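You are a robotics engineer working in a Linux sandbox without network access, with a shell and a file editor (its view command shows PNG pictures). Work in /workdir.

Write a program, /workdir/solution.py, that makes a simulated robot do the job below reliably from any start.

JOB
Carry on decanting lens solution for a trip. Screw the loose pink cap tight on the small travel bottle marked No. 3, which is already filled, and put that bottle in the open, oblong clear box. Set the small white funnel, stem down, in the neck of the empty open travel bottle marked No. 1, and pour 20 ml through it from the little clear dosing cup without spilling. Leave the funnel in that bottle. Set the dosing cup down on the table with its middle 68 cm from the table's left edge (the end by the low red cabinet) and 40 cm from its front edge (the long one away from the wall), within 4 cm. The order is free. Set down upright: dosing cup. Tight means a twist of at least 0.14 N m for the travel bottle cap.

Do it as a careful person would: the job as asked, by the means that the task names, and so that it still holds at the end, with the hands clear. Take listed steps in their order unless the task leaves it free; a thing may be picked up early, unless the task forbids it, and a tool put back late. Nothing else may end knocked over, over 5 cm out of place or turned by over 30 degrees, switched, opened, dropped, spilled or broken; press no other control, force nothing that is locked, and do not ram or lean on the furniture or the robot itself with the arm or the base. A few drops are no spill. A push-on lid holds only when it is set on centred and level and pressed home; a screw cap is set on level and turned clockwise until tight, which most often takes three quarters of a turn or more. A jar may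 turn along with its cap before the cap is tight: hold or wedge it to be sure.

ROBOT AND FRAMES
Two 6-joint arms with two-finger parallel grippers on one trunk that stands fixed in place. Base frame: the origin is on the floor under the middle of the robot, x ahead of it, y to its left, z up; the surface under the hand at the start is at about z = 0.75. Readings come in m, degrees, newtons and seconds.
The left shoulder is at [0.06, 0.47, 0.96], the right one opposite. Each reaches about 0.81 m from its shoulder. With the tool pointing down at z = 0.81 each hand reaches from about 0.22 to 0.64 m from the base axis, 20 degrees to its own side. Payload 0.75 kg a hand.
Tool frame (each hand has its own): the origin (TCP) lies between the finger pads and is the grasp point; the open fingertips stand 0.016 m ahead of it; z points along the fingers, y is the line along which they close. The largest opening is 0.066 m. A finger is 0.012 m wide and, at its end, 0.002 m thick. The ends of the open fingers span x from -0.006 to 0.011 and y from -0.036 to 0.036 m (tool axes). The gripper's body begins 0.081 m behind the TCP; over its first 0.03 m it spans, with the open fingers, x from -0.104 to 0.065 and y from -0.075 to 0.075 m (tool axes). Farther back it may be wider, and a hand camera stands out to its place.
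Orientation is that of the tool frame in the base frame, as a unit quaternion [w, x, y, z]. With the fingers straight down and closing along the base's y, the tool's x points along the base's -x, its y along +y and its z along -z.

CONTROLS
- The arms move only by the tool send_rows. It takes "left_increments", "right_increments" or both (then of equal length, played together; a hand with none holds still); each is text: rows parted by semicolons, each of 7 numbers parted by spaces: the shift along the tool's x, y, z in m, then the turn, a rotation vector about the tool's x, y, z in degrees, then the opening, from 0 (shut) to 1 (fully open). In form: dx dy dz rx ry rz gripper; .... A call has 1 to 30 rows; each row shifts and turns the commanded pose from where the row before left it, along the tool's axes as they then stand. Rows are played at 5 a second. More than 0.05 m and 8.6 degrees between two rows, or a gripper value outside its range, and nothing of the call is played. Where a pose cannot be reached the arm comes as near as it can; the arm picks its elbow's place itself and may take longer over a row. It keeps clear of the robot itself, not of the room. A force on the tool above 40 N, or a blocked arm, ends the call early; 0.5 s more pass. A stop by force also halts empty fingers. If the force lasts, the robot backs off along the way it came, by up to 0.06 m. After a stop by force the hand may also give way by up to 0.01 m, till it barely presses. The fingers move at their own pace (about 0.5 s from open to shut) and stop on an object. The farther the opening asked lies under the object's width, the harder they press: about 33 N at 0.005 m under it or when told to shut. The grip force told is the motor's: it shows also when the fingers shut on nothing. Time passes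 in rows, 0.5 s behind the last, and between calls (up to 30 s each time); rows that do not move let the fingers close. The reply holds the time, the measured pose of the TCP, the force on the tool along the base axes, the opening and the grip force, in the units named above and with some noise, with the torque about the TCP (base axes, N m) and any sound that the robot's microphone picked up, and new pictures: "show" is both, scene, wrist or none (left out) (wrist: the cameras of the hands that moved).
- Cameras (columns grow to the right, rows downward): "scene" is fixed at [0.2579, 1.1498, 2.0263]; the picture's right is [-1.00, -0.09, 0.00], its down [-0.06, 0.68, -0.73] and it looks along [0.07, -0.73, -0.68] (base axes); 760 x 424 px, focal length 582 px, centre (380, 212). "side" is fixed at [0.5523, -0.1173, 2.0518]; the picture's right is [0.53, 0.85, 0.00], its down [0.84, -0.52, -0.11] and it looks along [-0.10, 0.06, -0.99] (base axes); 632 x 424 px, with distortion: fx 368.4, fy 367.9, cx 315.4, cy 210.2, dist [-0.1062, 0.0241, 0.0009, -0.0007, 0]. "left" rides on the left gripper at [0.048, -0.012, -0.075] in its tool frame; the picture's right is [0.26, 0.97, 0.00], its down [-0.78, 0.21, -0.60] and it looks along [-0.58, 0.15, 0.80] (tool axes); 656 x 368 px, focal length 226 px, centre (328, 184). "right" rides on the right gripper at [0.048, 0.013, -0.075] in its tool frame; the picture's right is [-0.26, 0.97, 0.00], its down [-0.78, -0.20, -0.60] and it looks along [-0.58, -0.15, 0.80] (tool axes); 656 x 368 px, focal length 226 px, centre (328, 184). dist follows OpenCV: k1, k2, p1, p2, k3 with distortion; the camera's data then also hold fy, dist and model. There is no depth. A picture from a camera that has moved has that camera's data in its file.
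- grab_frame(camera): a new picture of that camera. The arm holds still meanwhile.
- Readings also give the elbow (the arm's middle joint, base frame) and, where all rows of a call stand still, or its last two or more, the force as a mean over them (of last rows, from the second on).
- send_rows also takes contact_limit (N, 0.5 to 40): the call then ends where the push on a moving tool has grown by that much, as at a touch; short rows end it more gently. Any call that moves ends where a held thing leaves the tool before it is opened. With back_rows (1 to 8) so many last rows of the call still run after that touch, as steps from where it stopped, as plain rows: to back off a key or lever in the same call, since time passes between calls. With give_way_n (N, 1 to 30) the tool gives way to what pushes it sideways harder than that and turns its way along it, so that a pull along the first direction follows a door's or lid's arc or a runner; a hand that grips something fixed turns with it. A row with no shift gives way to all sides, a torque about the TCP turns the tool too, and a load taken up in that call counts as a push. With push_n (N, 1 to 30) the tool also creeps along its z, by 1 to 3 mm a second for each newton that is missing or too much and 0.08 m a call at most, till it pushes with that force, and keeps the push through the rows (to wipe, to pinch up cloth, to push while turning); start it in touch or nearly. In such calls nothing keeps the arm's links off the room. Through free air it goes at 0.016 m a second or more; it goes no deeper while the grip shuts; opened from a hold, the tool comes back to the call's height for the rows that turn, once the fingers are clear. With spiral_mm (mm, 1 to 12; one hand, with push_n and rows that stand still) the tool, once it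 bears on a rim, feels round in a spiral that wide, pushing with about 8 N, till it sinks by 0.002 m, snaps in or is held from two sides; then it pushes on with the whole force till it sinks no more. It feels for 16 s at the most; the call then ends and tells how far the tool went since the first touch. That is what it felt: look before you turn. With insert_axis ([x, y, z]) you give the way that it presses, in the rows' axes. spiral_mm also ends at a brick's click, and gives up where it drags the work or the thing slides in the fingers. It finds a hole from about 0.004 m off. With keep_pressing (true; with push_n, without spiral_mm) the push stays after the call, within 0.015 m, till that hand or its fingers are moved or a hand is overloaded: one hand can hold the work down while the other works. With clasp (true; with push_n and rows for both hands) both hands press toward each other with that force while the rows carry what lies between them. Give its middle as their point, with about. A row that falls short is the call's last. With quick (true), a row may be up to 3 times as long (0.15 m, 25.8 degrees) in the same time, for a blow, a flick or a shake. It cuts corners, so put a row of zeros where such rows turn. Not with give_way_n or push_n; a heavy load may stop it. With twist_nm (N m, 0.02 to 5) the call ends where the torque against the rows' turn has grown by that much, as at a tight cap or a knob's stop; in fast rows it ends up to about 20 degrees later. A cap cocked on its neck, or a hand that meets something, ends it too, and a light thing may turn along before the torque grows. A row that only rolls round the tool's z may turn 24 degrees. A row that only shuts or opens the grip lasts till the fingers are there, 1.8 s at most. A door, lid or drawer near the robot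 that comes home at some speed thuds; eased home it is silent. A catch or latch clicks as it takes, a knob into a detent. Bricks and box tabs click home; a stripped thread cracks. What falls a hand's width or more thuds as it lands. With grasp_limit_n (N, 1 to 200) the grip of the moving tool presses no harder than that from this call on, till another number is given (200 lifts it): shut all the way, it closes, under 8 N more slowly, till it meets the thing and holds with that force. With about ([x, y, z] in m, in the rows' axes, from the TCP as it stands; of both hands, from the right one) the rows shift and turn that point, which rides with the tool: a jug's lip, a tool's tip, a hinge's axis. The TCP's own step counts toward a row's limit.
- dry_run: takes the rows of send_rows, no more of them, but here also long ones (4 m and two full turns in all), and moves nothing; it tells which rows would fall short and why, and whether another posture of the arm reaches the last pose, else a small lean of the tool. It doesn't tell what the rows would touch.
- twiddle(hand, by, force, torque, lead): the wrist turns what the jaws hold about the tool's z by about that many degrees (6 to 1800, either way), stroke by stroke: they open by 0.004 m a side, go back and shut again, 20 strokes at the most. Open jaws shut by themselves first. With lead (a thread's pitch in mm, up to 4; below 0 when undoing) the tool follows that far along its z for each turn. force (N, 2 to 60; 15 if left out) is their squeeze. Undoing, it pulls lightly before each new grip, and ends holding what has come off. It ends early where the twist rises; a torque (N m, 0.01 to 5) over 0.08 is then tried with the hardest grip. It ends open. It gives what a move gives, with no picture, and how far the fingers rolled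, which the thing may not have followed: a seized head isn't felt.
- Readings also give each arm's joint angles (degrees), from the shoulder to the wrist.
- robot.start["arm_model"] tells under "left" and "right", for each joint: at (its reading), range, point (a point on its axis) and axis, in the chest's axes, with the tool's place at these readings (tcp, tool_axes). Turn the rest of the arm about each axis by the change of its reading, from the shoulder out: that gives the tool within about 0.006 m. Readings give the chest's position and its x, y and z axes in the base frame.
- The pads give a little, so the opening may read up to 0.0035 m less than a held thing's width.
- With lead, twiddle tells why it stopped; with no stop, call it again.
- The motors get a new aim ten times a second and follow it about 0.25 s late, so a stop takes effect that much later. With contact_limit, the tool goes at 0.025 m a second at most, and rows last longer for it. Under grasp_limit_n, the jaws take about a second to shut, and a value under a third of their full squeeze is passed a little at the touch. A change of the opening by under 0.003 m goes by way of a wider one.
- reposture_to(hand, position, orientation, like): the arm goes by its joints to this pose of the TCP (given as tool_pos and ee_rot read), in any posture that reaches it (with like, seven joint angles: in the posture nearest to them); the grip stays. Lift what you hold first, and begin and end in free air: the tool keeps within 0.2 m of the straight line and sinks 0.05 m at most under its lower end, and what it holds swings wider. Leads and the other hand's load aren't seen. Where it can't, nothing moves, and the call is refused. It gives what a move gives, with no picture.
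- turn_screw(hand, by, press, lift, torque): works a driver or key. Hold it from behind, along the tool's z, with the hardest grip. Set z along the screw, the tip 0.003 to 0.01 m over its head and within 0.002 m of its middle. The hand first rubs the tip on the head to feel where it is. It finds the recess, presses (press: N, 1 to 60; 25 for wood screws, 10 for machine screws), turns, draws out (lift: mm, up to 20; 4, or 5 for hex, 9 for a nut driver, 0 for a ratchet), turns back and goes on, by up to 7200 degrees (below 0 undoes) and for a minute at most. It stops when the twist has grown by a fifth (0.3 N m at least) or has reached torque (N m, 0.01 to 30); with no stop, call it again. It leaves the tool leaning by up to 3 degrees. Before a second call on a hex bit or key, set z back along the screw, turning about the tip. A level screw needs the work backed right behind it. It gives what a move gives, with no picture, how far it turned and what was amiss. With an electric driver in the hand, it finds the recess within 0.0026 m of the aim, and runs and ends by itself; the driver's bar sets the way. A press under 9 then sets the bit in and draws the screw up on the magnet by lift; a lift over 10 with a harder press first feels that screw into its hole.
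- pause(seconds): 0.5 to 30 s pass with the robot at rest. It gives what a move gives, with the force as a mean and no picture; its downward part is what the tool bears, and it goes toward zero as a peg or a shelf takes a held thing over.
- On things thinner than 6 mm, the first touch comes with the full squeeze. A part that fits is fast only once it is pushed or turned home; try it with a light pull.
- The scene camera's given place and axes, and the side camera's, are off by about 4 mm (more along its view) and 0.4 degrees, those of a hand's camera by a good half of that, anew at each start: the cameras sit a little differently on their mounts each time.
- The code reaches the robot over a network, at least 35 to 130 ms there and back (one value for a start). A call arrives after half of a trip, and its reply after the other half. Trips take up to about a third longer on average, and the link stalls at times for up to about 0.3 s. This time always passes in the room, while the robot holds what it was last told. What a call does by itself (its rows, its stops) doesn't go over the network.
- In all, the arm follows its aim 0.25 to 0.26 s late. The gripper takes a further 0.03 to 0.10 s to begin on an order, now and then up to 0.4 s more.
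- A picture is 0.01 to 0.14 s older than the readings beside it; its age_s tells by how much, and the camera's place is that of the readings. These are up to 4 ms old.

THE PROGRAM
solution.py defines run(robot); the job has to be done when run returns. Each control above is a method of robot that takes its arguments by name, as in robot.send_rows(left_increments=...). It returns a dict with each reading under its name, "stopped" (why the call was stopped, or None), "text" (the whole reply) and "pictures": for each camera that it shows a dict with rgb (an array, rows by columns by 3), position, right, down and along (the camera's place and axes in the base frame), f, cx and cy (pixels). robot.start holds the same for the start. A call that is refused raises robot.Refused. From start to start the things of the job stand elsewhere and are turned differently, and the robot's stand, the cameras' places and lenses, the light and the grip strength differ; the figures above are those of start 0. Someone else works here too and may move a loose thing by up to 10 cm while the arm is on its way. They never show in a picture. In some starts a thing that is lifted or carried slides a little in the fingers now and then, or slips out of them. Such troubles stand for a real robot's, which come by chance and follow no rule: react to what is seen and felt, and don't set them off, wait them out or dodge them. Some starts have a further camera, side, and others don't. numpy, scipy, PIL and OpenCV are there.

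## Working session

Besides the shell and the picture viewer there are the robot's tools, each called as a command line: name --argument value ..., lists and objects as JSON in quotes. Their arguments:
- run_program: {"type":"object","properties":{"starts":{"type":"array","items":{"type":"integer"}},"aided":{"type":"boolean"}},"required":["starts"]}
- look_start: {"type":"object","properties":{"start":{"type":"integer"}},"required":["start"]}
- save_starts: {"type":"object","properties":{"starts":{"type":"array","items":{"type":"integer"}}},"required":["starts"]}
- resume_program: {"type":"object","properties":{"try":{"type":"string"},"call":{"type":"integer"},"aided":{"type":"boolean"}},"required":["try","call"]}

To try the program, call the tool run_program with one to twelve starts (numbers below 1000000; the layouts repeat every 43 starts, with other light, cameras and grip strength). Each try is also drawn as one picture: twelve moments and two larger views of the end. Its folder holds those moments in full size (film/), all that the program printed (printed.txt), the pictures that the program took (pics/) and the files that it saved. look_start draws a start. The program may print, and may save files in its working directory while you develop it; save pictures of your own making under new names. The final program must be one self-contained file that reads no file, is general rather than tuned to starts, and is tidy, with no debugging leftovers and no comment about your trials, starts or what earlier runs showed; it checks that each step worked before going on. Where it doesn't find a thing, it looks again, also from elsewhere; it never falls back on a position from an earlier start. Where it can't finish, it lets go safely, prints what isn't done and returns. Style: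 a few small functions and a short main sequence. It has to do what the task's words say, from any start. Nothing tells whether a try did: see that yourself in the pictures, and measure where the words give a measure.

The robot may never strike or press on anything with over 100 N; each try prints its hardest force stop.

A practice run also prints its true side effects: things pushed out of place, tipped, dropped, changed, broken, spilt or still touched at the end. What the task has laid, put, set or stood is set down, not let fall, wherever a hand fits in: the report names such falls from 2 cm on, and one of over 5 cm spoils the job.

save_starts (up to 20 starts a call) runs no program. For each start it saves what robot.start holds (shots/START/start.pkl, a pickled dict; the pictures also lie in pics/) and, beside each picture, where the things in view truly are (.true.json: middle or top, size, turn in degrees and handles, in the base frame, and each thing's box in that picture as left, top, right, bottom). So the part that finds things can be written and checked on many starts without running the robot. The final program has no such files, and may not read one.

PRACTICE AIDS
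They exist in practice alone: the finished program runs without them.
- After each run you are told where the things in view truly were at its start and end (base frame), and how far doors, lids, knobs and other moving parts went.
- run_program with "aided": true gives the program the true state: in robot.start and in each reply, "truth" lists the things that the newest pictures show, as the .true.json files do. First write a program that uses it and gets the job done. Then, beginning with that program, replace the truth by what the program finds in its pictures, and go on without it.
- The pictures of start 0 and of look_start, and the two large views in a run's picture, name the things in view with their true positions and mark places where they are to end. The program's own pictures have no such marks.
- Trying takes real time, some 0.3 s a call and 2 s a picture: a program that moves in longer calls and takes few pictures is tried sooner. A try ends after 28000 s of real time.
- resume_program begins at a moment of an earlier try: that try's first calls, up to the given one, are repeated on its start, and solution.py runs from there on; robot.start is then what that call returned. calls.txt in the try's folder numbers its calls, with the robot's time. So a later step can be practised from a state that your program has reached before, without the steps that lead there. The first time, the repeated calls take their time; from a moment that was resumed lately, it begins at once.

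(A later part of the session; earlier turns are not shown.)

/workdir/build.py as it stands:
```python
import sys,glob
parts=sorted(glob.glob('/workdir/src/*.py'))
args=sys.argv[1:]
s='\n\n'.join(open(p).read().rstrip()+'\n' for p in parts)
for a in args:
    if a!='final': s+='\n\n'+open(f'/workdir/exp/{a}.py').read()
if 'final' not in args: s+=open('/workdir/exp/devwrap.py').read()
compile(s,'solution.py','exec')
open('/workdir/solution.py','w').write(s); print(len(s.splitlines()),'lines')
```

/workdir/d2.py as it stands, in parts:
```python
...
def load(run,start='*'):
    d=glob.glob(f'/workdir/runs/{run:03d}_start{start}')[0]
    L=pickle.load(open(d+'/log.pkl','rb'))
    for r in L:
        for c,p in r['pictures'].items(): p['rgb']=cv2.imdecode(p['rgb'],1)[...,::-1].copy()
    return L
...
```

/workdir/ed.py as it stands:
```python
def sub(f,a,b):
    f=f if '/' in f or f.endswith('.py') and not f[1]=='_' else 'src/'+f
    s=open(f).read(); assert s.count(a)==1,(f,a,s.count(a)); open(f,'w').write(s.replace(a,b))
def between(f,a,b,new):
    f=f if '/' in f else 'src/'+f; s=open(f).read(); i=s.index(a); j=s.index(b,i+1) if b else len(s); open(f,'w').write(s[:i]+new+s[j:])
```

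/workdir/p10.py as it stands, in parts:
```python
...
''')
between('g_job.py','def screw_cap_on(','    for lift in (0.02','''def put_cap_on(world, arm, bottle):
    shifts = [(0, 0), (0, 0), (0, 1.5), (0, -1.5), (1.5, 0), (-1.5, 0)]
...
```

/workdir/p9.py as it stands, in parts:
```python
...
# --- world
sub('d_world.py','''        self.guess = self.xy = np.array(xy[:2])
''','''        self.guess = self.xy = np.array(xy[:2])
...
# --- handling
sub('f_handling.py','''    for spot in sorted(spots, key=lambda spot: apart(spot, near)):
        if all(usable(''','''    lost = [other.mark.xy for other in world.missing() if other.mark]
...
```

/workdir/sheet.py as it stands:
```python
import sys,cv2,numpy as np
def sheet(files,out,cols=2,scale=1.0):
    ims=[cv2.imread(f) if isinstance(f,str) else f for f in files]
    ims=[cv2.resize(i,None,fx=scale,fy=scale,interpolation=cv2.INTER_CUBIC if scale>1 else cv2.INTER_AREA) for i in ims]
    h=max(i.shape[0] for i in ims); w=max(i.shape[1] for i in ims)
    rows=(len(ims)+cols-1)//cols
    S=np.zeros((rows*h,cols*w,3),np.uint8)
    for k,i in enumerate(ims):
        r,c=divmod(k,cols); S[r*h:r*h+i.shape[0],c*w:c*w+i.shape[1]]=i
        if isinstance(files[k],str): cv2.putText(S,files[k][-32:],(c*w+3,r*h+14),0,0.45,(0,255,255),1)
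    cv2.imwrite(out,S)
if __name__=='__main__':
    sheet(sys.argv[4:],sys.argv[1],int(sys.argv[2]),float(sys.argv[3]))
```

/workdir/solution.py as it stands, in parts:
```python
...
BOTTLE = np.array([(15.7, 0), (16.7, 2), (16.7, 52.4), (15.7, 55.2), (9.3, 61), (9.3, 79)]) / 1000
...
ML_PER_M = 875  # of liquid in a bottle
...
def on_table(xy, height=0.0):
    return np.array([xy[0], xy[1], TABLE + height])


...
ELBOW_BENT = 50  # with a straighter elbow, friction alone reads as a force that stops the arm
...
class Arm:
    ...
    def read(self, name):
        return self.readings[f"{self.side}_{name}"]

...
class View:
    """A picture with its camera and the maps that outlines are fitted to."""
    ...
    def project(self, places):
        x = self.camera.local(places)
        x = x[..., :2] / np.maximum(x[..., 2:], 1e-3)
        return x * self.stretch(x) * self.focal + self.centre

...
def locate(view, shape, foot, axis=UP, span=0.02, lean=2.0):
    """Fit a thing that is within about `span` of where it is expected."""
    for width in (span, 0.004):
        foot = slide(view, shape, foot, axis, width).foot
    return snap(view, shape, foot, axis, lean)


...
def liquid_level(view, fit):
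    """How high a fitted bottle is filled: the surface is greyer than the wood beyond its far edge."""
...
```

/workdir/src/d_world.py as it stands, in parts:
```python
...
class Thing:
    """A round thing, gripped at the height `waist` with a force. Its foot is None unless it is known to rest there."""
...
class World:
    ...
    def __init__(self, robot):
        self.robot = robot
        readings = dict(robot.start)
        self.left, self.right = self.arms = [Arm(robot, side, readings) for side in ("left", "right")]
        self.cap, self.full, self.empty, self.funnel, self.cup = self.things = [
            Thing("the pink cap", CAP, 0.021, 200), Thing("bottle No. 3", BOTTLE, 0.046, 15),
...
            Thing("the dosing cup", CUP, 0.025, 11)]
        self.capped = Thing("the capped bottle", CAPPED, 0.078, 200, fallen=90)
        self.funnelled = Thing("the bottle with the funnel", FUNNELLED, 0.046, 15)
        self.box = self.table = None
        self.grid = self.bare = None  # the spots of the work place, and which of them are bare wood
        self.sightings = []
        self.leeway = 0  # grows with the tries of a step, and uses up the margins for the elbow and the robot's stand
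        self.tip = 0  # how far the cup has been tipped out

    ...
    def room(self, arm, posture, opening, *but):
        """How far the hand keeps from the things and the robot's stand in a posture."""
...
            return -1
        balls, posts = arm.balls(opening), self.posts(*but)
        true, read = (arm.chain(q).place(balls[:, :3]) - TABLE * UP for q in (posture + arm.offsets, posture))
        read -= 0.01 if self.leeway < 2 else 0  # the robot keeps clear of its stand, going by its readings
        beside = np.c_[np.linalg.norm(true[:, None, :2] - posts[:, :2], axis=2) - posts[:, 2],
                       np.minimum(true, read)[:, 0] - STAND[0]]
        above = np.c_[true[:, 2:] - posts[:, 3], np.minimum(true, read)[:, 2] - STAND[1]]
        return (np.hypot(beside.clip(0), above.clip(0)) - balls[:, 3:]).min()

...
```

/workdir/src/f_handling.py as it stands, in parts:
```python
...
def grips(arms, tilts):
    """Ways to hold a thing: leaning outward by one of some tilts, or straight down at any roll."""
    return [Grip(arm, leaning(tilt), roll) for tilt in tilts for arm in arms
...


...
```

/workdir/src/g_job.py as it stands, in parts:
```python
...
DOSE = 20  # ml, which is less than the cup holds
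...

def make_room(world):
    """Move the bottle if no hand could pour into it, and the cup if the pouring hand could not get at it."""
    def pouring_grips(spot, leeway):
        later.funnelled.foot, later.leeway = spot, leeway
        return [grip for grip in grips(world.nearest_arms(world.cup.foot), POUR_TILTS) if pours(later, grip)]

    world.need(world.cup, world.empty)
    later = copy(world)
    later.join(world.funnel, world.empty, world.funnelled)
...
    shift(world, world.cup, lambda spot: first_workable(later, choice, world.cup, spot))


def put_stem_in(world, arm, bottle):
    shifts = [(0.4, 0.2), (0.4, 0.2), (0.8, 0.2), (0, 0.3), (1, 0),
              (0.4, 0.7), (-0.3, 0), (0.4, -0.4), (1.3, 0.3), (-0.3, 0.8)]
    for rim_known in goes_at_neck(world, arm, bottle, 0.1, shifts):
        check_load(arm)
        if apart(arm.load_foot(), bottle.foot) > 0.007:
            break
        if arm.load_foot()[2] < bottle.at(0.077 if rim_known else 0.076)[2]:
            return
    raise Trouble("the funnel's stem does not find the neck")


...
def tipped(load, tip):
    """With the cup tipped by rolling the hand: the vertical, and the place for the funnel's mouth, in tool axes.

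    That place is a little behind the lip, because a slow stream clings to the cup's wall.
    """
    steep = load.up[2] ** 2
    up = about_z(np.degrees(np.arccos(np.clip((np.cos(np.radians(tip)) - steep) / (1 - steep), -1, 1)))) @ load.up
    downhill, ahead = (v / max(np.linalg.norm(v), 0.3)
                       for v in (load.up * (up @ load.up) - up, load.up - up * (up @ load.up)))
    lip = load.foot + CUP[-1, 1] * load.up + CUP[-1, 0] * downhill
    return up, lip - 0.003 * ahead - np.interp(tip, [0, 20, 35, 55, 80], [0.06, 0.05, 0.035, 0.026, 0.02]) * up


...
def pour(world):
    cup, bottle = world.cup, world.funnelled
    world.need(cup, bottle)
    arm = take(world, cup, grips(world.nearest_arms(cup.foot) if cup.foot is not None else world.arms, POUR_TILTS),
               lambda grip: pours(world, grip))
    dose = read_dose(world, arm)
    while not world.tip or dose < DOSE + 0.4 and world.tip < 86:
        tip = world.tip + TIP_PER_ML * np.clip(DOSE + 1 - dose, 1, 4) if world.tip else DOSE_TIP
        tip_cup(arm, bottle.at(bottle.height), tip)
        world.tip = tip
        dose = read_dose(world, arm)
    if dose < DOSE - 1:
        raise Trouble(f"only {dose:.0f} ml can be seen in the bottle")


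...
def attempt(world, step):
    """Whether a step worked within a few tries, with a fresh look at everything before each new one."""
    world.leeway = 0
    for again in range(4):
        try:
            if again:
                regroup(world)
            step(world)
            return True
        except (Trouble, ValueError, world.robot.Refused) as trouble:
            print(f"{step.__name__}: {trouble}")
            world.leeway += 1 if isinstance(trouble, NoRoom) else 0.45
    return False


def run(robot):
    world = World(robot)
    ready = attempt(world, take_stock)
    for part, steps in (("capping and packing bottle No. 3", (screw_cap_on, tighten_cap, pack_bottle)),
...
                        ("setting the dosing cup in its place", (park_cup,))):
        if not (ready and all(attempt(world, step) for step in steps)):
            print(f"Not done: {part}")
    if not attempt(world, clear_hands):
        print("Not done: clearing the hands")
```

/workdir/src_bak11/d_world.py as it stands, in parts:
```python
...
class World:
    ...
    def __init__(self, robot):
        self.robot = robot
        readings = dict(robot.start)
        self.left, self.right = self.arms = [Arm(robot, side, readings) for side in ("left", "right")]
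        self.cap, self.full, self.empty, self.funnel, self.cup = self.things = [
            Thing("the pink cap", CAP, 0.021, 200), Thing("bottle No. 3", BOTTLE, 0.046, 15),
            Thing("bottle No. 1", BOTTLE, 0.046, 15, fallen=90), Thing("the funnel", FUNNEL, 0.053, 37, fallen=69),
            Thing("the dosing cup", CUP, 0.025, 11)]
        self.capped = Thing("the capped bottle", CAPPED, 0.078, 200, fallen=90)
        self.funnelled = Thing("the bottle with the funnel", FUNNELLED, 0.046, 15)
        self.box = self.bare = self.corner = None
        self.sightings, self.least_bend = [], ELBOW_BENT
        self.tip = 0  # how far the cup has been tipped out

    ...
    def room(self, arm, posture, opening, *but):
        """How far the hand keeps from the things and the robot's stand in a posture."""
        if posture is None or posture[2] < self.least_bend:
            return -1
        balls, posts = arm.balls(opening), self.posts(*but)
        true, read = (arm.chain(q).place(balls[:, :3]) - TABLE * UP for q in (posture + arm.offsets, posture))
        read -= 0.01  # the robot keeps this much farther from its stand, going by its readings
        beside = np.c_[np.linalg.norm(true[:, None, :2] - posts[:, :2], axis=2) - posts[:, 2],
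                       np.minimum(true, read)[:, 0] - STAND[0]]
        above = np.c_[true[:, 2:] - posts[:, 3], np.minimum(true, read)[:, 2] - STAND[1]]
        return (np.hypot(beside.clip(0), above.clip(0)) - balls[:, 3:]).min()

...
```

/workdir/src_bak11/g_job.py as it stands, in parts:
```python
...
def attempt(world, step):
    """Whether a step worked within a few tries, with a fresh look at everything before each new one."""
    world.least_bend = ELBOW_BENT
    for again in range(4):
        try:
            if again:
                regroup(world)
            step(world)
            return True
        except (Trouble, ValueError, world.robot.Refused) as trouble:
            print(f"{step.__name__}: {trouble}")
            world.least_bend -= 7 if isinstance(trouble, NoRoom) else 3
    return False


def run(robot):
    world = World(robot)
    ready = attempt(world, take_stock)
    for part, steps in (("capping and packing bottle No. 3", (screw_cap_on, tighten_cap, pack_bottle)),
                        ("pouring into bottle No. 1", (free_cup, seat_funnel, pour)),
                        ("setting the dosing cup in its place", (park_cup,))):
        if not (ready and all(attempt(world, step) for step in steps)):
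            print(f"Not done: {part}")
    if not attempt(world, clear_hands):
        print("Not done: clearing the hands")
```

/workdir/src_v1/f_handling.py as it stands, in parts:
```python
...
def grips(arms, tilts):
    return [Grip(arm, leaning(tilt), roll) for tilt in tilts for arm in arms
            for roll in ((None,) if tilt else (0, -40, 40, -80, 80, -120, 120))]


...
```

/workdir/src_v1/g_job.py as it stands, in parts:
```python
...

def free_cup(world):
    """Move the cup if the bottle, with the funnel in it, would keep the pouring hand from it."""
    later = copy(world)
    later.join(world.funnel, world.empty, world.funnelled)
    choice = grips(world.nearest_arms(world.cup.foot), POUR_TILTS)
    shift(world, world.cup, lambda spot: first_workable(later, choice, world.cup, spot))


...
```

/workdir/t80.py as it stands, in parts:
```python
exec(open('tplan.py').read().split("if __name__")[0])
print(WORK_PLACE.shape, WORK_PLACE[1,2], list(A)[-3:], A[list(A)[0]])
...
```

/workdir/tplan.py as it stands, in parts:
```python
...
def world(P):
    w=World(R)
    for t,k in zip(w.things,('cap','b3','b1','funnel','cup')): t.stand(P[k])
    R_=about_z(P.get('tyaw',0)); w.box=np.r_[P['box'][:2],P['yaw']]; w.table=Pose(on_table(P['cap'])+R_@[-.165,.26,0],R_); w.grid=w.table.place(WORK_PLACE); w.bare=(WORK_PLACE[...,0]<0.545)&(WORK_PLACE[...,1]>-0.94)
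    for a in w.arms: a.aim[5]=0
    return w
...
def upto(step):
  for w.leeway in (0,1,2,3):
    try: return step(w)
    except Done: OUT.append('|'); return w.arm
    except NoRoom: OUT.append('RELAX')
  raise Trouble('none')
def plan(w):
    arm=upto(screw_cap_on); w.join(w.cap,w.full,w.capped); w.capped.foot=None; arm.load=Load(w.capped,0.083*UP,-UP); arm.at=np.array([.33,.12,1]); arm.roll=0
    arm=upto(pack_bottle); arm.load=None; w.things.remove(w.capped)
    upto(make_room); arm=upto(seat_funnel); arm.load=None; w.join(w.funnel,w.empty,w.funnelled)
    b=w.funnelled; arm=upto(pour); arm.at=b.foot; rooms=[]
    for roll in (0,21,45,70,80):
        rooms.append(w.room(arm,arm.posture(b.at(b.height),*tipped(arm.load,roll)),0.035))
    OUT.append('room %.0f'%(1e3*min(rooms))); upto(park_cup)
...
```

View /workdir/v.png

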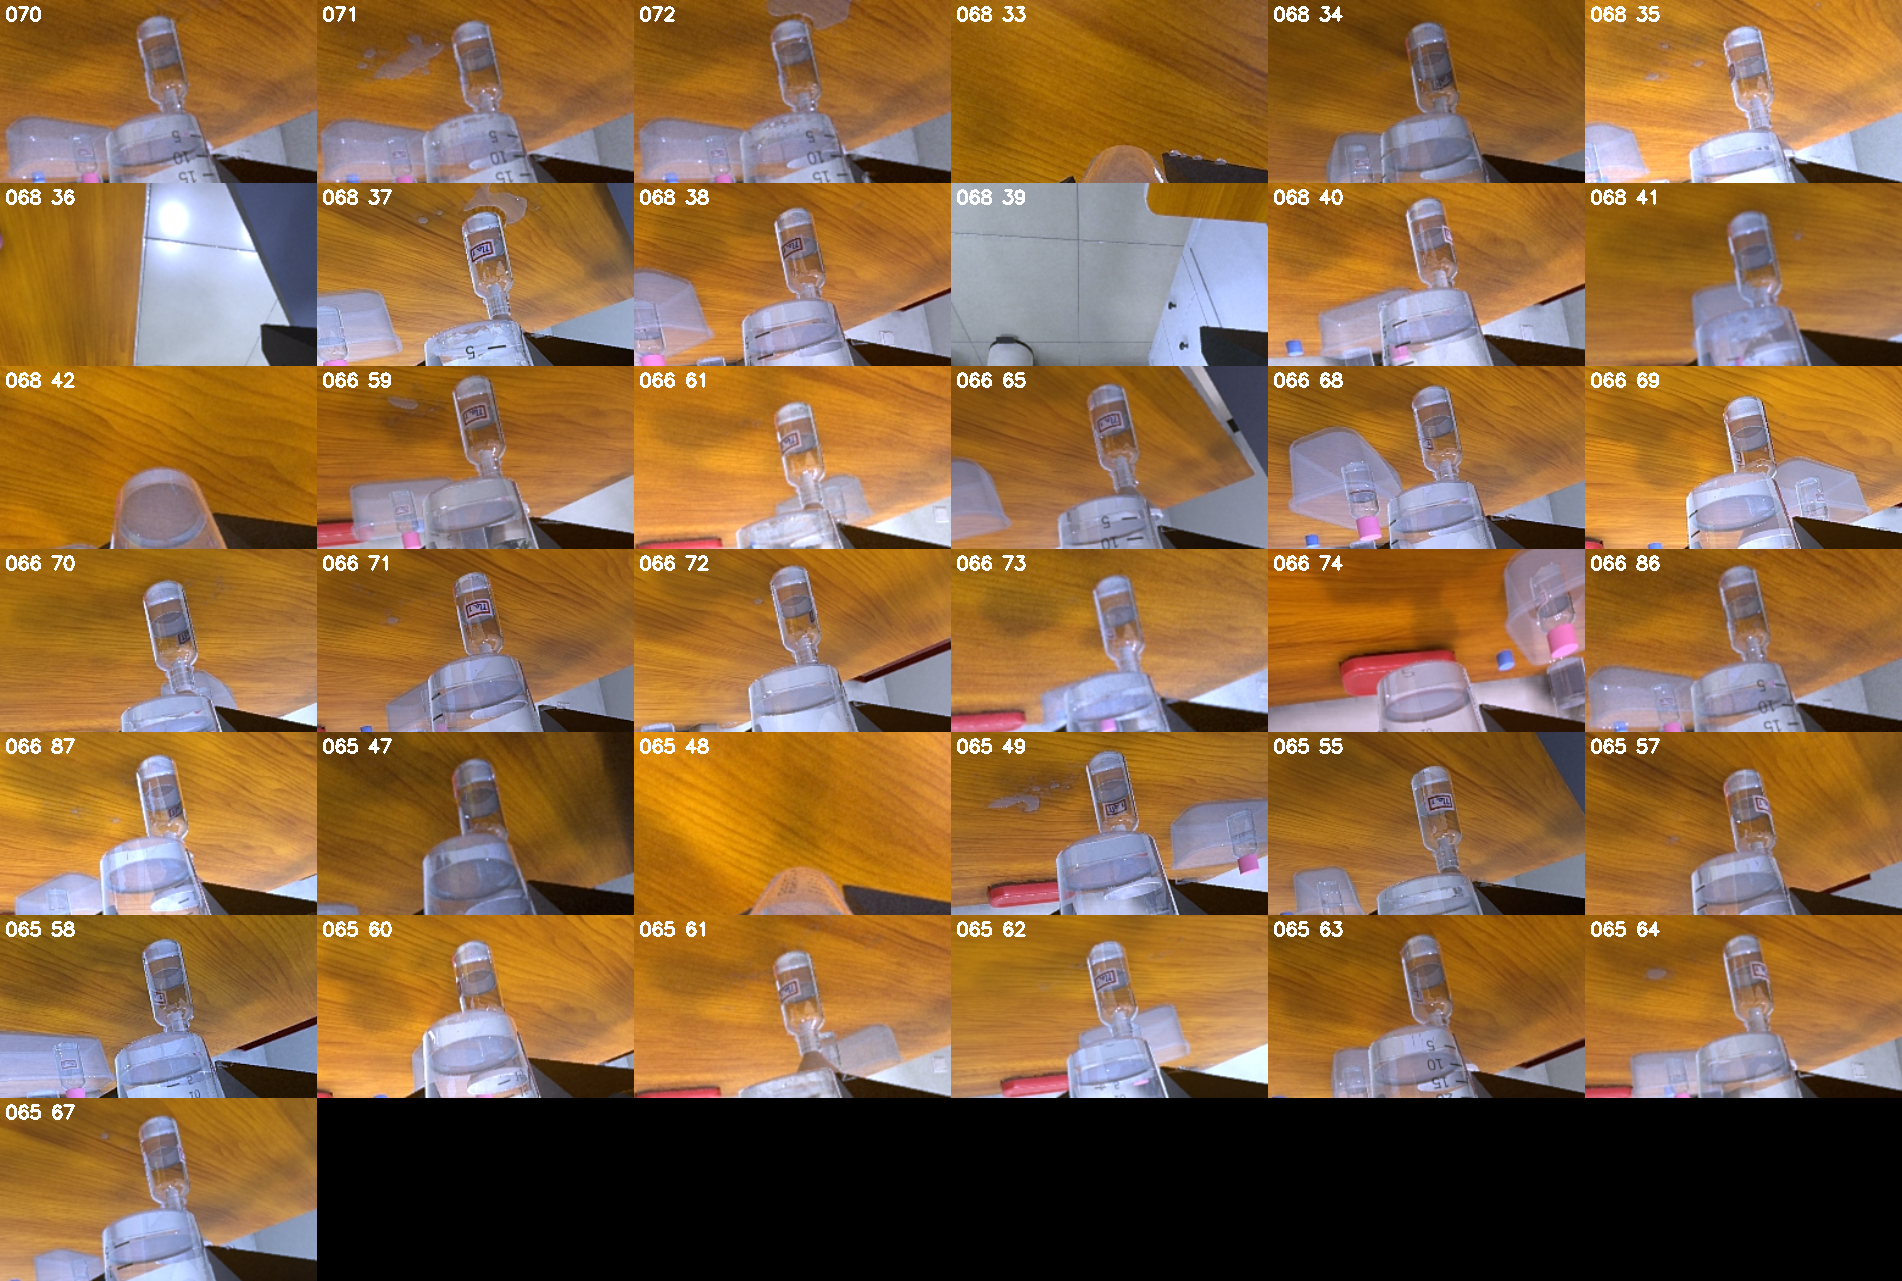

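```bash
cd /workdir; cp -r src src_bak12; python3 - <<'E'
from ed import *
sub('g_job.py','lip - 0.003 * ahead','lip - 0.007 * ahead')
sub('g_job.py','dose < DOSE + 0.4 and world.tip < 86','dose < DOSE and world.tip < 86')
sub('g_job.py','np.clip(DOSE + 1 - dose, 1, 4)','np.clip(DOSE + 1 - dose, 2, 4)')
old=open('src_bak11/g_job.py').read(); old=old[old.index('def free_cup'):old.index('def put_stem_in')]
between('g_job.py','def make_room','def put_stem_in',old)
sub('g_job.py','(make_room, seat_funnel, pour)','(free_cup, seat_funnel, pour)')
sub('tplan.py','upto(make_room)','upto(free_cup)')
sub('d_world.py','Thing("bottle No. 1", BOTTLE, 0.07, 15, fallen=90)','Thing("bottle No. 1", BOTTLE, 0.046, 15, fallen=90)')
sub('f_handling.py','(0, -40, 40, -80, 80, -120, 120, -160, 160))]','(0, -40, 40, -80, 80, -120, 120))]')
sub('d_world.py','''        self.sightings = []
        self.leeway = 0  # grows with the tries of a step, and uses up the margins for the elbow and the robot's stand
''','''        self.sightings, self.least_bend = [], ELBOW_BENT
''')
sub('d_world.py','posture[2] < ELBOW_BENT - 7 * self.leeway:','posture[2] < self.least_bend:')
sub('d_world.py','''        read -= 0.01 if self.leeway < 2 else 0  # the robot keeps clear of its stand, going by its readings''','''        read -= 0.01  # the robot keeps this much farther from its stand, going by its readings''')
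sub('g_job.py','    world.leeway = 0\n','    world.least_bend = ELBOW_BENT\n')
sub('g_job.py','world.leeway += 1 if isinstance(trouble, NoRoom) else 0.45','world.least_bend -= 7 if isinstance(trouble, NoRoom) else 3')
sub('tplan.py','for w.leeway in (0,1,2,3)','for w.least_bend in (50,43,36,29)')
E
python3 build.py final; grep -c leeway solution.py; diff -r src_bak12 src | grep '^[<>]' | cut -c1-150; awk 'length>120' solution.py | wc -l; timeout 60 python3 tplan.py | grep -c TROUBLE
```

```text
1536 lines
0
<             Thing("bottle No. 1", BOTTLE, 0.07, 15, fallen=90), Thing("the funnel", FUNNEL, 0.053, 37, fallen=69),
>             Thing("bottle No. 1", BOTTLE, 0.046, 15, fallen=90), Thing("the funnel", FUNNEL, 0.053, 37, fallen=69),
<         self.sightings = []
<         self.leeway = 0  # grows with the tries of a step, and uses up the margins for the elbow and the robot's stand
>         self.sightings, self.least_bend = [], ELBOW_BENT
<         if posture is None or posture[2] < ELBOW_BENT - 7 * self.leeway:
>         if posture is None or posture[2] < self.least_bend:
<         read -= 0.01 if self.leeway < 2 else 0  # the robot keeps clear of its stand, going by its readings
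>         read -= 0.01  # the robot keeps this much farther from its stand, going by its readings
<             for roll in ((None,) if tilt else (0, -40, 40, -80, 80, -120, 120, -160, 160))]
>             for roll in ((None,) if tilt else (0, -40, 40, -80, 80, -120, 120))]
< def make_room(world):
<     """Move the bottle if no hand could pour into it, and the cup if the pouring hand could not get at it."""
<     def pouring_grips(spot, leeway):
<         later.funnelled.foot, later.leeway = spot, leeway
<         return [grip for grip in grips(world.nearest_arms(world.cup.foot), POUR_TILTS) if pours(later, grip)]
< 
> def free_cup(world):
>     """Move the cup if the bottle, with the funnel in it, would keep the pouring hand from it."""
<     shift(world, world.empty, lambda spot: pouring_grips(spot, 3))
<     choice = pouring_grips(world.empty.foot, world.leeway)
>     choice = [grip for grip in grips(world.nearest_arms(world.cup.foot), POUR_TILTS) if pours(later, grip)]
<     return up, lip - 0.003 * ahead - np.interp(tip, [0, 20, 35, 55, 80], [0.06, 0.05, 0.035, 0.026, 0.02]) * up
>     return up, lip - 0.007 * ahead - np.interp(tip, [0, 20, 35, 55, 80], [0.06, 0.05, 0.035, 0.026, 0.02]) * up
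<     while not world.tip or dose < DOSE + 0.4 and world.tip < 86:
<         tip = world.tip + TIP_PER_ML * np.clip(DOSE + 1 - dose, 1, 4) if world.tip else DOSE_TIP
>     while not world.tip or dose < DOSE and world.tip < 86:
>         tip = world.tip + TIP_PER_ML * np.clip(DOSE + 1 - dose, 2, 4) if world.tip else DOSE_TIP
<     world.leeway = 0
>     world.least_bend = ELBOW_BENT
<             world.leeway += 1 if isinstance(trouble, NoRoom) else 0.45
>             world.least_bend -= 7 if isinstance(trouble, NoRoom) else 3
<                         ("pouring into bottle No. 1", (make_room, seat_funnel, pour)),
>                         ("pouring into bottle No. 1", (free_cup, seat_funnel, pour)),
0
0
```

run_program --starts '[177,178,179,180,181,182,183,184,185,186]'

```text
start 177: the program ran to its end; ended at 740 s after 323 calls; force stops 0; side effects: none; picture: runs/074_start177/film.png
truly, at the start (base frame, m): travel bottle middle [0.365, 0.043, 0.79], turned -173.0 degrees; travel box middle [0.594, 0.005, 0.78], turned 82.0 degrees; small funnel middle [0.285, 0.02, 0.778], turned -159.0 degrees; travel bottle middle [0.302, -0.207, 0.79], turned 29.0 degrees; dosing cup middle [0.395, -0.254, 0.771], turned -73.0 degrees; table top [0.565, -0.07, 0.75], turned -90.0 degrees; travel bottle cap middle [0.28, 0.14, 0.761], turned -90.0 degrees
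truly, at the end (base frame, m): travel bottle middle [0.599, 0.036, 0.794], turned 122.0 degrees; travel box middle [0.594, 0.005, 0.78], turned 82.0 degrees; small funnel middle [0.299, -0.209, 0.833], turned -179.0 degrees; travel bottle middle [0.299, -0.209, 0.79], turned 31.0 degrees; dosing cup middle [0.514, -0.276, 0.771], turned -81.0 degrees; table top [0.565, -0.07, 0.75], turned -90.0 degrees; microfibre cloth middle [0.493, -0.642, 0.753], its own corners [[0.404, -0.56, 0.753], [0.411, -0.726, 0.753], [0.577, -0.722, 0.753], [0.571, -0.556, 0.753]], 100% lying open; lens case cap middle [0.665, -0.593, 0.783], turned -90.0 degrees
truly, parts that move: lens solution bottle flip lid turns from 0 (shut) to 150 (open) degrees: -0 at the start, -0 to -0 on the way, -0 at the end

start 178: the program ran to its end; ended at 708 s after 314 calls; force stops 0; side effects: none; picture: runs/074_start178/film.png
truly, at the start (base frame, m): travel bottle middle [0.428, 0.036, 0.79], turned -136.0 degrees; travel box middle [0.537, 0.054, 0.78], turned -78.0 degrees; small funnel middle [0.288, 0.025, 0.778], turned 84.0 degrees; travel bottle middle [0.477, -0.16, 0.79], turned 128.0 degrees; dosing cup middle [0.455, -0.365, 0.771], turned -180.0 degrees; table top [0.615, -0.02, 0.75], turned -90.0 degrees; travel bottle cap middle [0.33, 0.19, 0.761], turned -90.0 degrees
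truly, at the end (base frame, m): travel bottle middle [0.529, 0.086, 0.794], turned 123.0 degrees; travel box middle [0.534, 0.055, 0.78], turned -79.0 degrees; small funnel middle [0.477, -0.16, 0.833], turned 68.0 degrees; travel bottle middle [0.477, -0.16, 0.79], turned 128.0 degrees; dosing cup middle [0.572, -0.241, 0.771], turned -171.0 degrees; table top [0.615, -0.02, 0.75], turned -90.0 degrees; microfibre cloth middle [0.543, -0.592, 0.753], its own corners [[0.454, -0.51, 0.753], [0.46, -0.676, 0.753], [0.627, -0.672, 0.753], [0.621, -0.506, 0.753]], 100% lying open
truly, parts that move: lens solution bottle flip lid turns from 0 (shut) to 150 (open) degrees: -0 at the start, -0 to -0 on the way, -0 at the end

start 179: the program ran to its end; ended at 728 s after 327 calls; force stops 0; side effects: none; picture: runs/074_start179/film.png
truly, at the start (base frame, m): travel bottle middle [0.456, 0.103, 0.79], turned 53.0 degrees; travel box middle [0.602, 0.031, 0.78], turned 131.0 degrees; small funnel middle [0.283, 0.014, 0.778], turned -122.0 degrees; travel bottle middle [0.315, -0.07, 0.79], turned -64.0 degrees; dosing cup middle [0.503, -0.103, 0.771], turned 74.0 degrees; table top [0.615, 0.03, 0.75], turned -90.0 degrees; travel bottle cap middle [0.33, 0.24, 0.761], turned -90.0 degrees
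truly, at the end (base frame, m): travel bottle middle [0.58, 0.054, 0.794], turned -54.0 degrees; travel box middle [0.599, 0.031, 0.78], turned 129.0 degrees; small funnel middle [0.315, -0.07, 0.833], turned -124.0 degrees; travel bottle middle [0.315, -0.07, 0.79], turned -64.0 degrees; dosing cup middle [0.579, -0.184, 0.771], turned 65.0 degrees; table top [0.615, 0.03, 0.75], turned -90.0 degrees; microfibre cloth middle [0.543, -0.542, 0.753], its own corners [[0.454, -0.46, 0.753], [0.461, -0.626, 0.753], [0.627, -0.622, 0.753], [0.621, -0.456, 0.753]], 100% lying open; lens case cap middle [0.685, -0.475, 0.783], turned -90.0 degrees; kitchen scale middle [0.535, -0.755, 0.759], turned -90.0 degrees; kitchen scale tare button middle [0.449, -0.81, 0.769], slid to -0.0 (shut 0.0, open 0.002)
truly, parts that move: kitchen scale tare button slides from 0 (shut) to 2 (open) mm: -0 at the start, -0 to -0 on the way, -0 at the end; lens solution bottle flip lid turns from 0 (shut) to 150 (open) degrees: -0 at the start, -0 to -0 on the way, -0 at the end

start 180: the program ran to its end; ended at 1296 s after 561 calls; force stops 0; side effects: none; picture: runs/074_start180/film.png
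truly, at the start (base frame, m): travel bottle middle [0.492, 0.197, 0.79], turned 48.0 degrees; travel box middle [0.535, -0.078, 0.78], turned -4.0 degrees; small funnel middle [0.247, 0.188, 0.778], turned -153.0 degrees; travel bottle middle [0.347, -0.026, 0.79], turned 146.0 degrees; dosing cup middle [0.478, -0.246, 0.771], turned 8.0 degrees; table top [0.665, -0.02, 0.75], turned -90.0 degrees; travel bottle cap middle [0.38, 0.19, 0.761], turned -90.0 degrees
truly, at the end (base frame, m): travel bottle middle [0.505, -0.069, 0.794], turned -88.0 degrees; travel box middle [0.531, -0.071, 0.78], turned -2.0 degrees; small funnel middle [0.347, -0.026, 0.833], turned -153.0 degrees; travel bottle middle [0.347, -0.026, 0.79], turned 146.0 degrees; dosing cup middle [0.616, -0.229, 0.771], turned 3.0 degrees; table top [0.665, -0.02, 0.75], turned -90.0 degrees; microfibre cloth middle [0.593, -0.592, 0.753], its own corners [[0.504, -0.51, 0.753], [0.511, -0.676, 0.753], [0.677, -0.672, 0.753], [0.671, -0.506, 0.753]], 100% lying open
truly, parts that move: lens solution bottle flip lid turns from 0 (shut) to 150 (open) degrees: -0 at the start, -0 to -0 on the way, -0 at the end; outlet switch turns from -6 (shut) to 6 (open) degrees: -6 at the start, -6 to -6 on the way, -6 at the end
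take_stock: cannot find the funnel

start 181: the program ran to its end; ended at 635 s after 280 calls; force stops 0; side effects: none; picture: runs/074_start181/film.png
truly, at the start (base frame, m): travel bottle middle [0.448, 0.211, 0.79], turned -136.0 degrees; travel box middle [0.584, 0.164, 0.78], turned 88.0 degrees; small funnel middle [0.32, -0.029, 0.778], turned 170.0 degrees; travel bottle middle [0.422, 0.059, 0.79], turned 79.0 degrees; dosing cup middle [0.436, -0.27, 0.771], turned 71.0 degrees; table top [0.615, 0.03, 0.75], turned -90.0 degrees; travel bottle cap middle [0.33, 0.24, 0.761], turned -90.0 degrees
truly, at the end (base frame, m): travel bottle middle [0.589, 0.167, 0.794], turned 139.0 degrees; travel box middle [0.584, 0.164, 0.78], turned 88.0 degrees; small funnel middle [0.422, 0.059, 0.836], turned 176.0 degrees; travel bottle middle [0.422, 0.059, 0.79], turned 79.0 degrees; dosing cup middle [0.57, -0.184, 0.771], turned 72.0 degrees; table top [0.615, 0.03, 0.75], turned -90.0 degrees; microfibre cloth middle [0.543, -0.542, 0.753], its own corners [[0.454, -0.46, 0.753], [0.461, -0.626, 0.753], [0.627, -0.622, 0.753], [0.621, -0.456, 0.753]], 100% lying open; travel bottle cap middle [0.589, 0.167, 0.827], turned -6.0 degrees
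truly, parts that move: lens solution bottle flip lid turns from 0 (shut) to 150 (open) degrees: -0 at the start, -0 to -0 on the way, -0 at the end

start 182: the program ran to its end; ended at 740 s after 331 calls; force stops 0; side effects: none; picture: runs/074_start182/film.png
truly, at the start (base frame, m): travel bottle middle [0.552, 0.151, 0.79], turned 82.0 degrees; travel box middle [0.609, -0.003, 0.78], turned -78.0 degrees; small funnel middle [0.273, 0.156, 0.778], turned 104.0 degrees; travel bottle middle [0.375, -0.131, 0.79], turned 30.0 degrees; dosing cup middle [0.548, -0.295, 0.771], turned -110.0 degrees; table top [0.615, 0.03, 0.75], turned -90.0 degrees; travel bottle cap middle [0.33, 0.24, 0.761], turned -90.0 degrees
truly, at the end (base frame, m): travel bottle middle [0.601, 0.026, 0.794], turned -26.0 degrees; travel box middle [0.606, -0.001, 0.78], turned -79.0 degrees; small funnel middle [0.375, -0.131, 0.836], turned 66.0 degrees; travel bottle middle [0.375, -0.131, 0.79], turned 30.0 degrees; dosing cup middle [0.554, -0.182, 0.771], turned -100.0 degrees; table top [0.615, 0.03, 0.75], turned -90.0 degrees; microfibre cloth middle [0.543, -0.542, 0.753], its own corners [[0.454, -0.46, 0.753], [0.461, -0.626, 0.753], [0.627, -0.622, 0.753], [0.621, -0.456, 0.753]], 100% lying open
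truly, parts that move: lens solution bottle flip lid turns from 0 (shut) to 150 (open) degrees: -0 at the start, -0 to -0 on the way, -0 at the end

start 183: the program ran to its end; ended at 872 s after 427 calls; force stops 0; side effects: none; picture: runs/074_start183/film.png
truly, at the start (base frame, m): travel bottle middle [0.491, 0.122, 0.79], turned -68.0 degrees; travel box middle [0.499, -0.018, 0.78], turned 6.0 degrees; small funnel middle [0.258, 0.12, 0.778], turned 55.0 degrees; travel bottle middle [0.444, -0.189, 0.79], turned -116.0 degrees; dosing cup middle [0.467, -0.252, 0.771], turned -98.0 degrees; table top [0.615, -0.07, 0.75], turned -90.0 degrees; travel bottle cap middle [0.33, 0.14, 0.761], turned -90.0 degrees
truly, at the end (base frame, m): travel bottle middle [0.498, -0.013, 0.794], turned -176.0 degrees; travel box middle [0.498, -0.015, 0.78], turned 8.0 degrees; small funnel middle [0.444, -0.19, 0.835], turned 19.0 degrees; travel bottle middle [0.444, -0.19, 0.79], turned -115.0 degrees; dosing cup middle [0.565, -0.284, 0.771], turned -107.0 degrees; table top [0.615, -0.07, 0.75], turned -90.0 degrees; microfibre cloth middle [0.543, -0.642, 0.753], its own corners [[0.454, -0.56, 0.753], [0.46, -0.726, 0.753], [0.627, -0.722, 0.753], [0.621, -0.556, 0.753]], 100% lying open; lens case cap middle [0.689, -0.575, 0.783], turned -90.0 degrees
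truly, parts that move: lens solution bottle flip lid turns from 0 (shut) to 150 (open) degrees: -0 at the start, -0 to -0 on the way, -0 at the end

start 184: the program ran to its end; ended at 826 s after 397 calls; force stops 0; side effects: none; picture: runs/074_start184/film.png
truly, at the start (base frame, m): travel bottle middle [0.451, 0.183, 0.79], turned -176.0 degrees; travel box middle [0.555, -0.003, 0.78], turned 45.0 degrees; small funnel middle [0.239, 0.111, 0.778], turned 13.0 degrees; travel bottle middle [0.285, -0.069, 0.79], turned -46.0 degrees; dosing cup middle [0.497, -0.313, 0.771], turned 36.0 degrees; table top [0.565, -0.02, 0.75], turned -90.0 degrees; travel bottle cap middle [0.28, 0.19, 0.761], turned -90.0 degrees
truly, at the end (base frame, m): travel bottle middle [0.559, -0.004, 0.794], turned 91.0 degrees; travel box middle [0.555, -0.003, 0.78], turned 45.0 degrees; small funnel middle [0.284, -0.068, 0.833], turned 11.0 degrees; travel bottle middle [0.284, -0.068, 0.79], turned -49.0 degrees; dosing cup middle [0.517, -0.23, 0.771], turned 44.0 degrees; table top [0.565, -0.02, 0.75], turned -90.0 degrees; microfibre cloth middle [0.493, -0.592, 0.753], its own corners [[0.404, -0.51, 0.753], [0.411, -0.676, 0.753], [0.577, -0.672, 0.753], [0.571, -0.506, 0.753]], 100% lying open; lens case cap middle [0.665, -0.559, 0.783], turned -90.0 degrees
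truly, parts that move: lens solution bottle flip lid turns from 0 (shut) to 150 (open) degrees: -0 at the start, -0 to -0 on the way, -0 at the end; kitchen scale tare button slides from 0 (shut) to 2 (open) mm: -0 at the start, -0 to -0 on the way, -0 at the end

start 185: the program ran to its end; ended at 834 s after 397 calls; force stops 0; side effects: none; picture: runs/074_start185/film.png
truly, at the start (base frame, m): travel bottle middle [0.474, -0.025, 0.79], turned -88.0 degrees; travel box middle [0.692, -0.145, 0.78], turned 114.0 degrees; small funnel middle [0.255, 0.007, 0.778], turned 81.0 degrees; travel bottle middle [0.293, -0.104, 0.79], turned 83.0 degrees; dosing cup middle [0.471, -0.226, 0.771], turned 77.0 degrees; table top [0.615, -0.12, 0.75], turned -90.0 degrees; travel bottle cap middle [0.33, 0.09, 0.761], turned -90.0 degrees
truly, at the end (base frame, m): travel bottle middle [0.698, -0.145, 0.794], turned 146.0 degrees; travel box middle [0.692, -0.145, 0.78], turned 114.0 degrees; small funnel middle [0.293, -0.104, 0.833], turned 83.0 degrees; travel bottle middle [0.293, -0.104, 0.79], turned 83.0 degrees; dosing cup middle [0.56, -0.331, 0.771], turned 61.0 degrees; table top [0.615, -0.12, 0.75], turned -90.0 degrees; microfibre cloth middle [0.543, -0.692, 0.753], its own corners [[0.454, -0.61, 0.753], [0.46, -0.776, 0.753], [0.627, -0.772, 0.753], [0.621, -0.606, 0.753]], 100% lying open
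truly, parts that move: lens solution bottle flip lid turns from 0 (shut) to 150 (open) degrees: -0 at the start, -0 to -0 on the way, -0 at the end
pack_bottle: the box is out of reach

start 186: the program ran to its end; ended at 784 s after 352 calls; force stops 0; side effects: none; picture: runs/074_start186/film.png
truly, at the start (base frame, m): travel bottle middle [0.48, 0.196, 0.79], turned -27.0 degrees; travel box middle [0.564, -0.031, 0.78], turned 173.0 degrees; small funnel middle [0.246, 0.143, 0.778], turned -168.0 degrees; travel bottle middle [0.332, 0.091, 0.79], turned -86.0 degrees; dosing cup middle [0.526, -0.225, 0.771], turned -12.0 degrees; table top [0.665, 0.03, 0.75], turned -90.0 degrees; travel bottle cap middle [0.38, 0.24, 0.761], turned -90.0 degrees
truly, at the end (base frame, m): travel bottle middle [0.535, -0.027, 0.794], turned -135.0 degrees; travel box middle [0.563, -0.029, 0.78], turned 174.0 degrees; small funnel middle [0.332, 0.091, 0.833], turned -56.0 degrees; travel bottle middle [0.332, 0.091, 0.79], turned -86.0 degrees; dosing cup middle [0.632, -0.184, 0.771], turned -14.0 degrees; table top [0.665, 0.03, 0.75], turned -90.0 degrees; microfibre cloth middle [0.593, -0.542, 0.753], its own corners [[0.504, -0.46, 0.753], [0.51, -0.626, 0.753], [0.677, -0.622, 0.753], [0.671, -0.456, 0.753]], 100% lying open
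truly, parts that move: kitchen scale tare button slides from 0 (shut) to 2 (open) mm: -0 at the start, -0 to -0 on the way, -0 at the end
seat_funnel: the funnel is not in the hand
```

```bash
cd /workdir; cat > t86.py <<'E'
from d2 import *
import os
def V(f):
    p=json.load(open(f[:-4]+'.json')); p['rgb']=cv2.imread(f)[...,::-1].copy(); return View(p)
B={177:(.299,-.209),178:(.477,-.16),179:(.315,-.07),180:(.347,-.026),181:(.422,.059),182:(.375,-.131),183:(.444,-.19),184:(.284,-.068),185:(.293,-.104),186:(.332,.091)}
ims=[];ends=[]
for s,b in B.items():
    P=sorted(glob.glob(f'runs/074_start{s}/pics/*.png'))[-10:]; D=[]; last=None
    for f in P:
        v=V(f); px=v.project([on_table(b,0.03)])[0]
        if abs(v.camera.axes[2,2])<0.25 and abs(px[0]-328)<60 and 0<px[1]<130:
            fit=locate(v,BOTTLE,on_table(b),span=0.04); D.append('%s:%.1f(%.2f)'%(os.path.basename(f)[:3],liquid_level(v,fit)*ML_PER_M,fit.score)); last=f
    print(s,D)
    im=cv2.imread(last or P[-3])[0:190,190:450]; im=np.clip(im.astype(float)*[2,1.4,1.3],0,255).astype(np.uint8); im=cv2.resize(im,(380,278),interpolation=cv2.INTER_CUBIC); cv2.putText(im,f'{s}',(5,20),0,0.6,(255,255,255),2); ims.append(im)
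    e=cv2.imread(sorted(glob.glob(f'runs/074_start{s}/film/*.png'))[-1])[60:330,135:505]; e=cv2.resize(e,(380,278)); cv2.putText(e,f'{s}',(5,20),0,0.6,(255,255,255),2); ends.append(e)
cv2.imwrite('v.png',np.vstack([np.hstack(x) for x in (ims[:5],ims[5:],ends[:5],ends[5:])]))
P=sorted(glob.glob('runs/074_start186/pics/*.png'))[-26:-6]; ims=[]
for p in P:
    im=cv2.resize(cv2.imread(p),(380,213),interpolation=cv2.INTER_AREA); cv2.putText(im,os.path.basename(p)[:-4],(5,20),0,0.6,(255,255,255),2); ims.append(im)
cv2.imwrite('o.jpg',np.vstack([np.hstack(ims[i:i+5]) for i in range(0,20,5)]))
E
python3 t86.py; cp solution.py /tmp/ran.py; python3 build.py final; cmp solution.py /tmp/ran.py && echo same; grep -n "open(\|pickle\|truth\|import" solution.py | head -12
```

```text
177 ['314:0.0(0.52)', '330:28.7(0.49)']
178 ['331:0.0(0.49)', '346:21.4(0.51)']
179 ['327:0.0(0.58)', '343:19.3(0.55)', '359:20.8(0.55)']
180 ['575:0.0(0.50)', '588:20.8(0.51)', '602:21.9(0.53)']
181 ['295:0.0(0.29)', '310:21.0(0.36)']
182 ['348:0.0(0.29)', '364:21.2(0.32)']
183 ['436:0.0(0.52)', '450:20.0(0.52)', '464:21.0(0.53)']
184 ['402:0.0(0.40)', '418:20.3(0.47)', '432:21.2(0.43)']
185 ['418:0.0(0.32)', '433:22.1(0.52)']
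186 ['371:0.0(0.56)', '385:21.5(0.57)']
1536 lines
same
7:from collections import namedtuple
8:from contextlib import suppress
9:from copy import copy
10:from itertools import product
12:import cv2
13:import numpy as np
14:from scipy.ndimage import map_coordinates
15:from scipy.optimize import least_squares, minimize
16:from scipy.spatial.transform import Rotation
```

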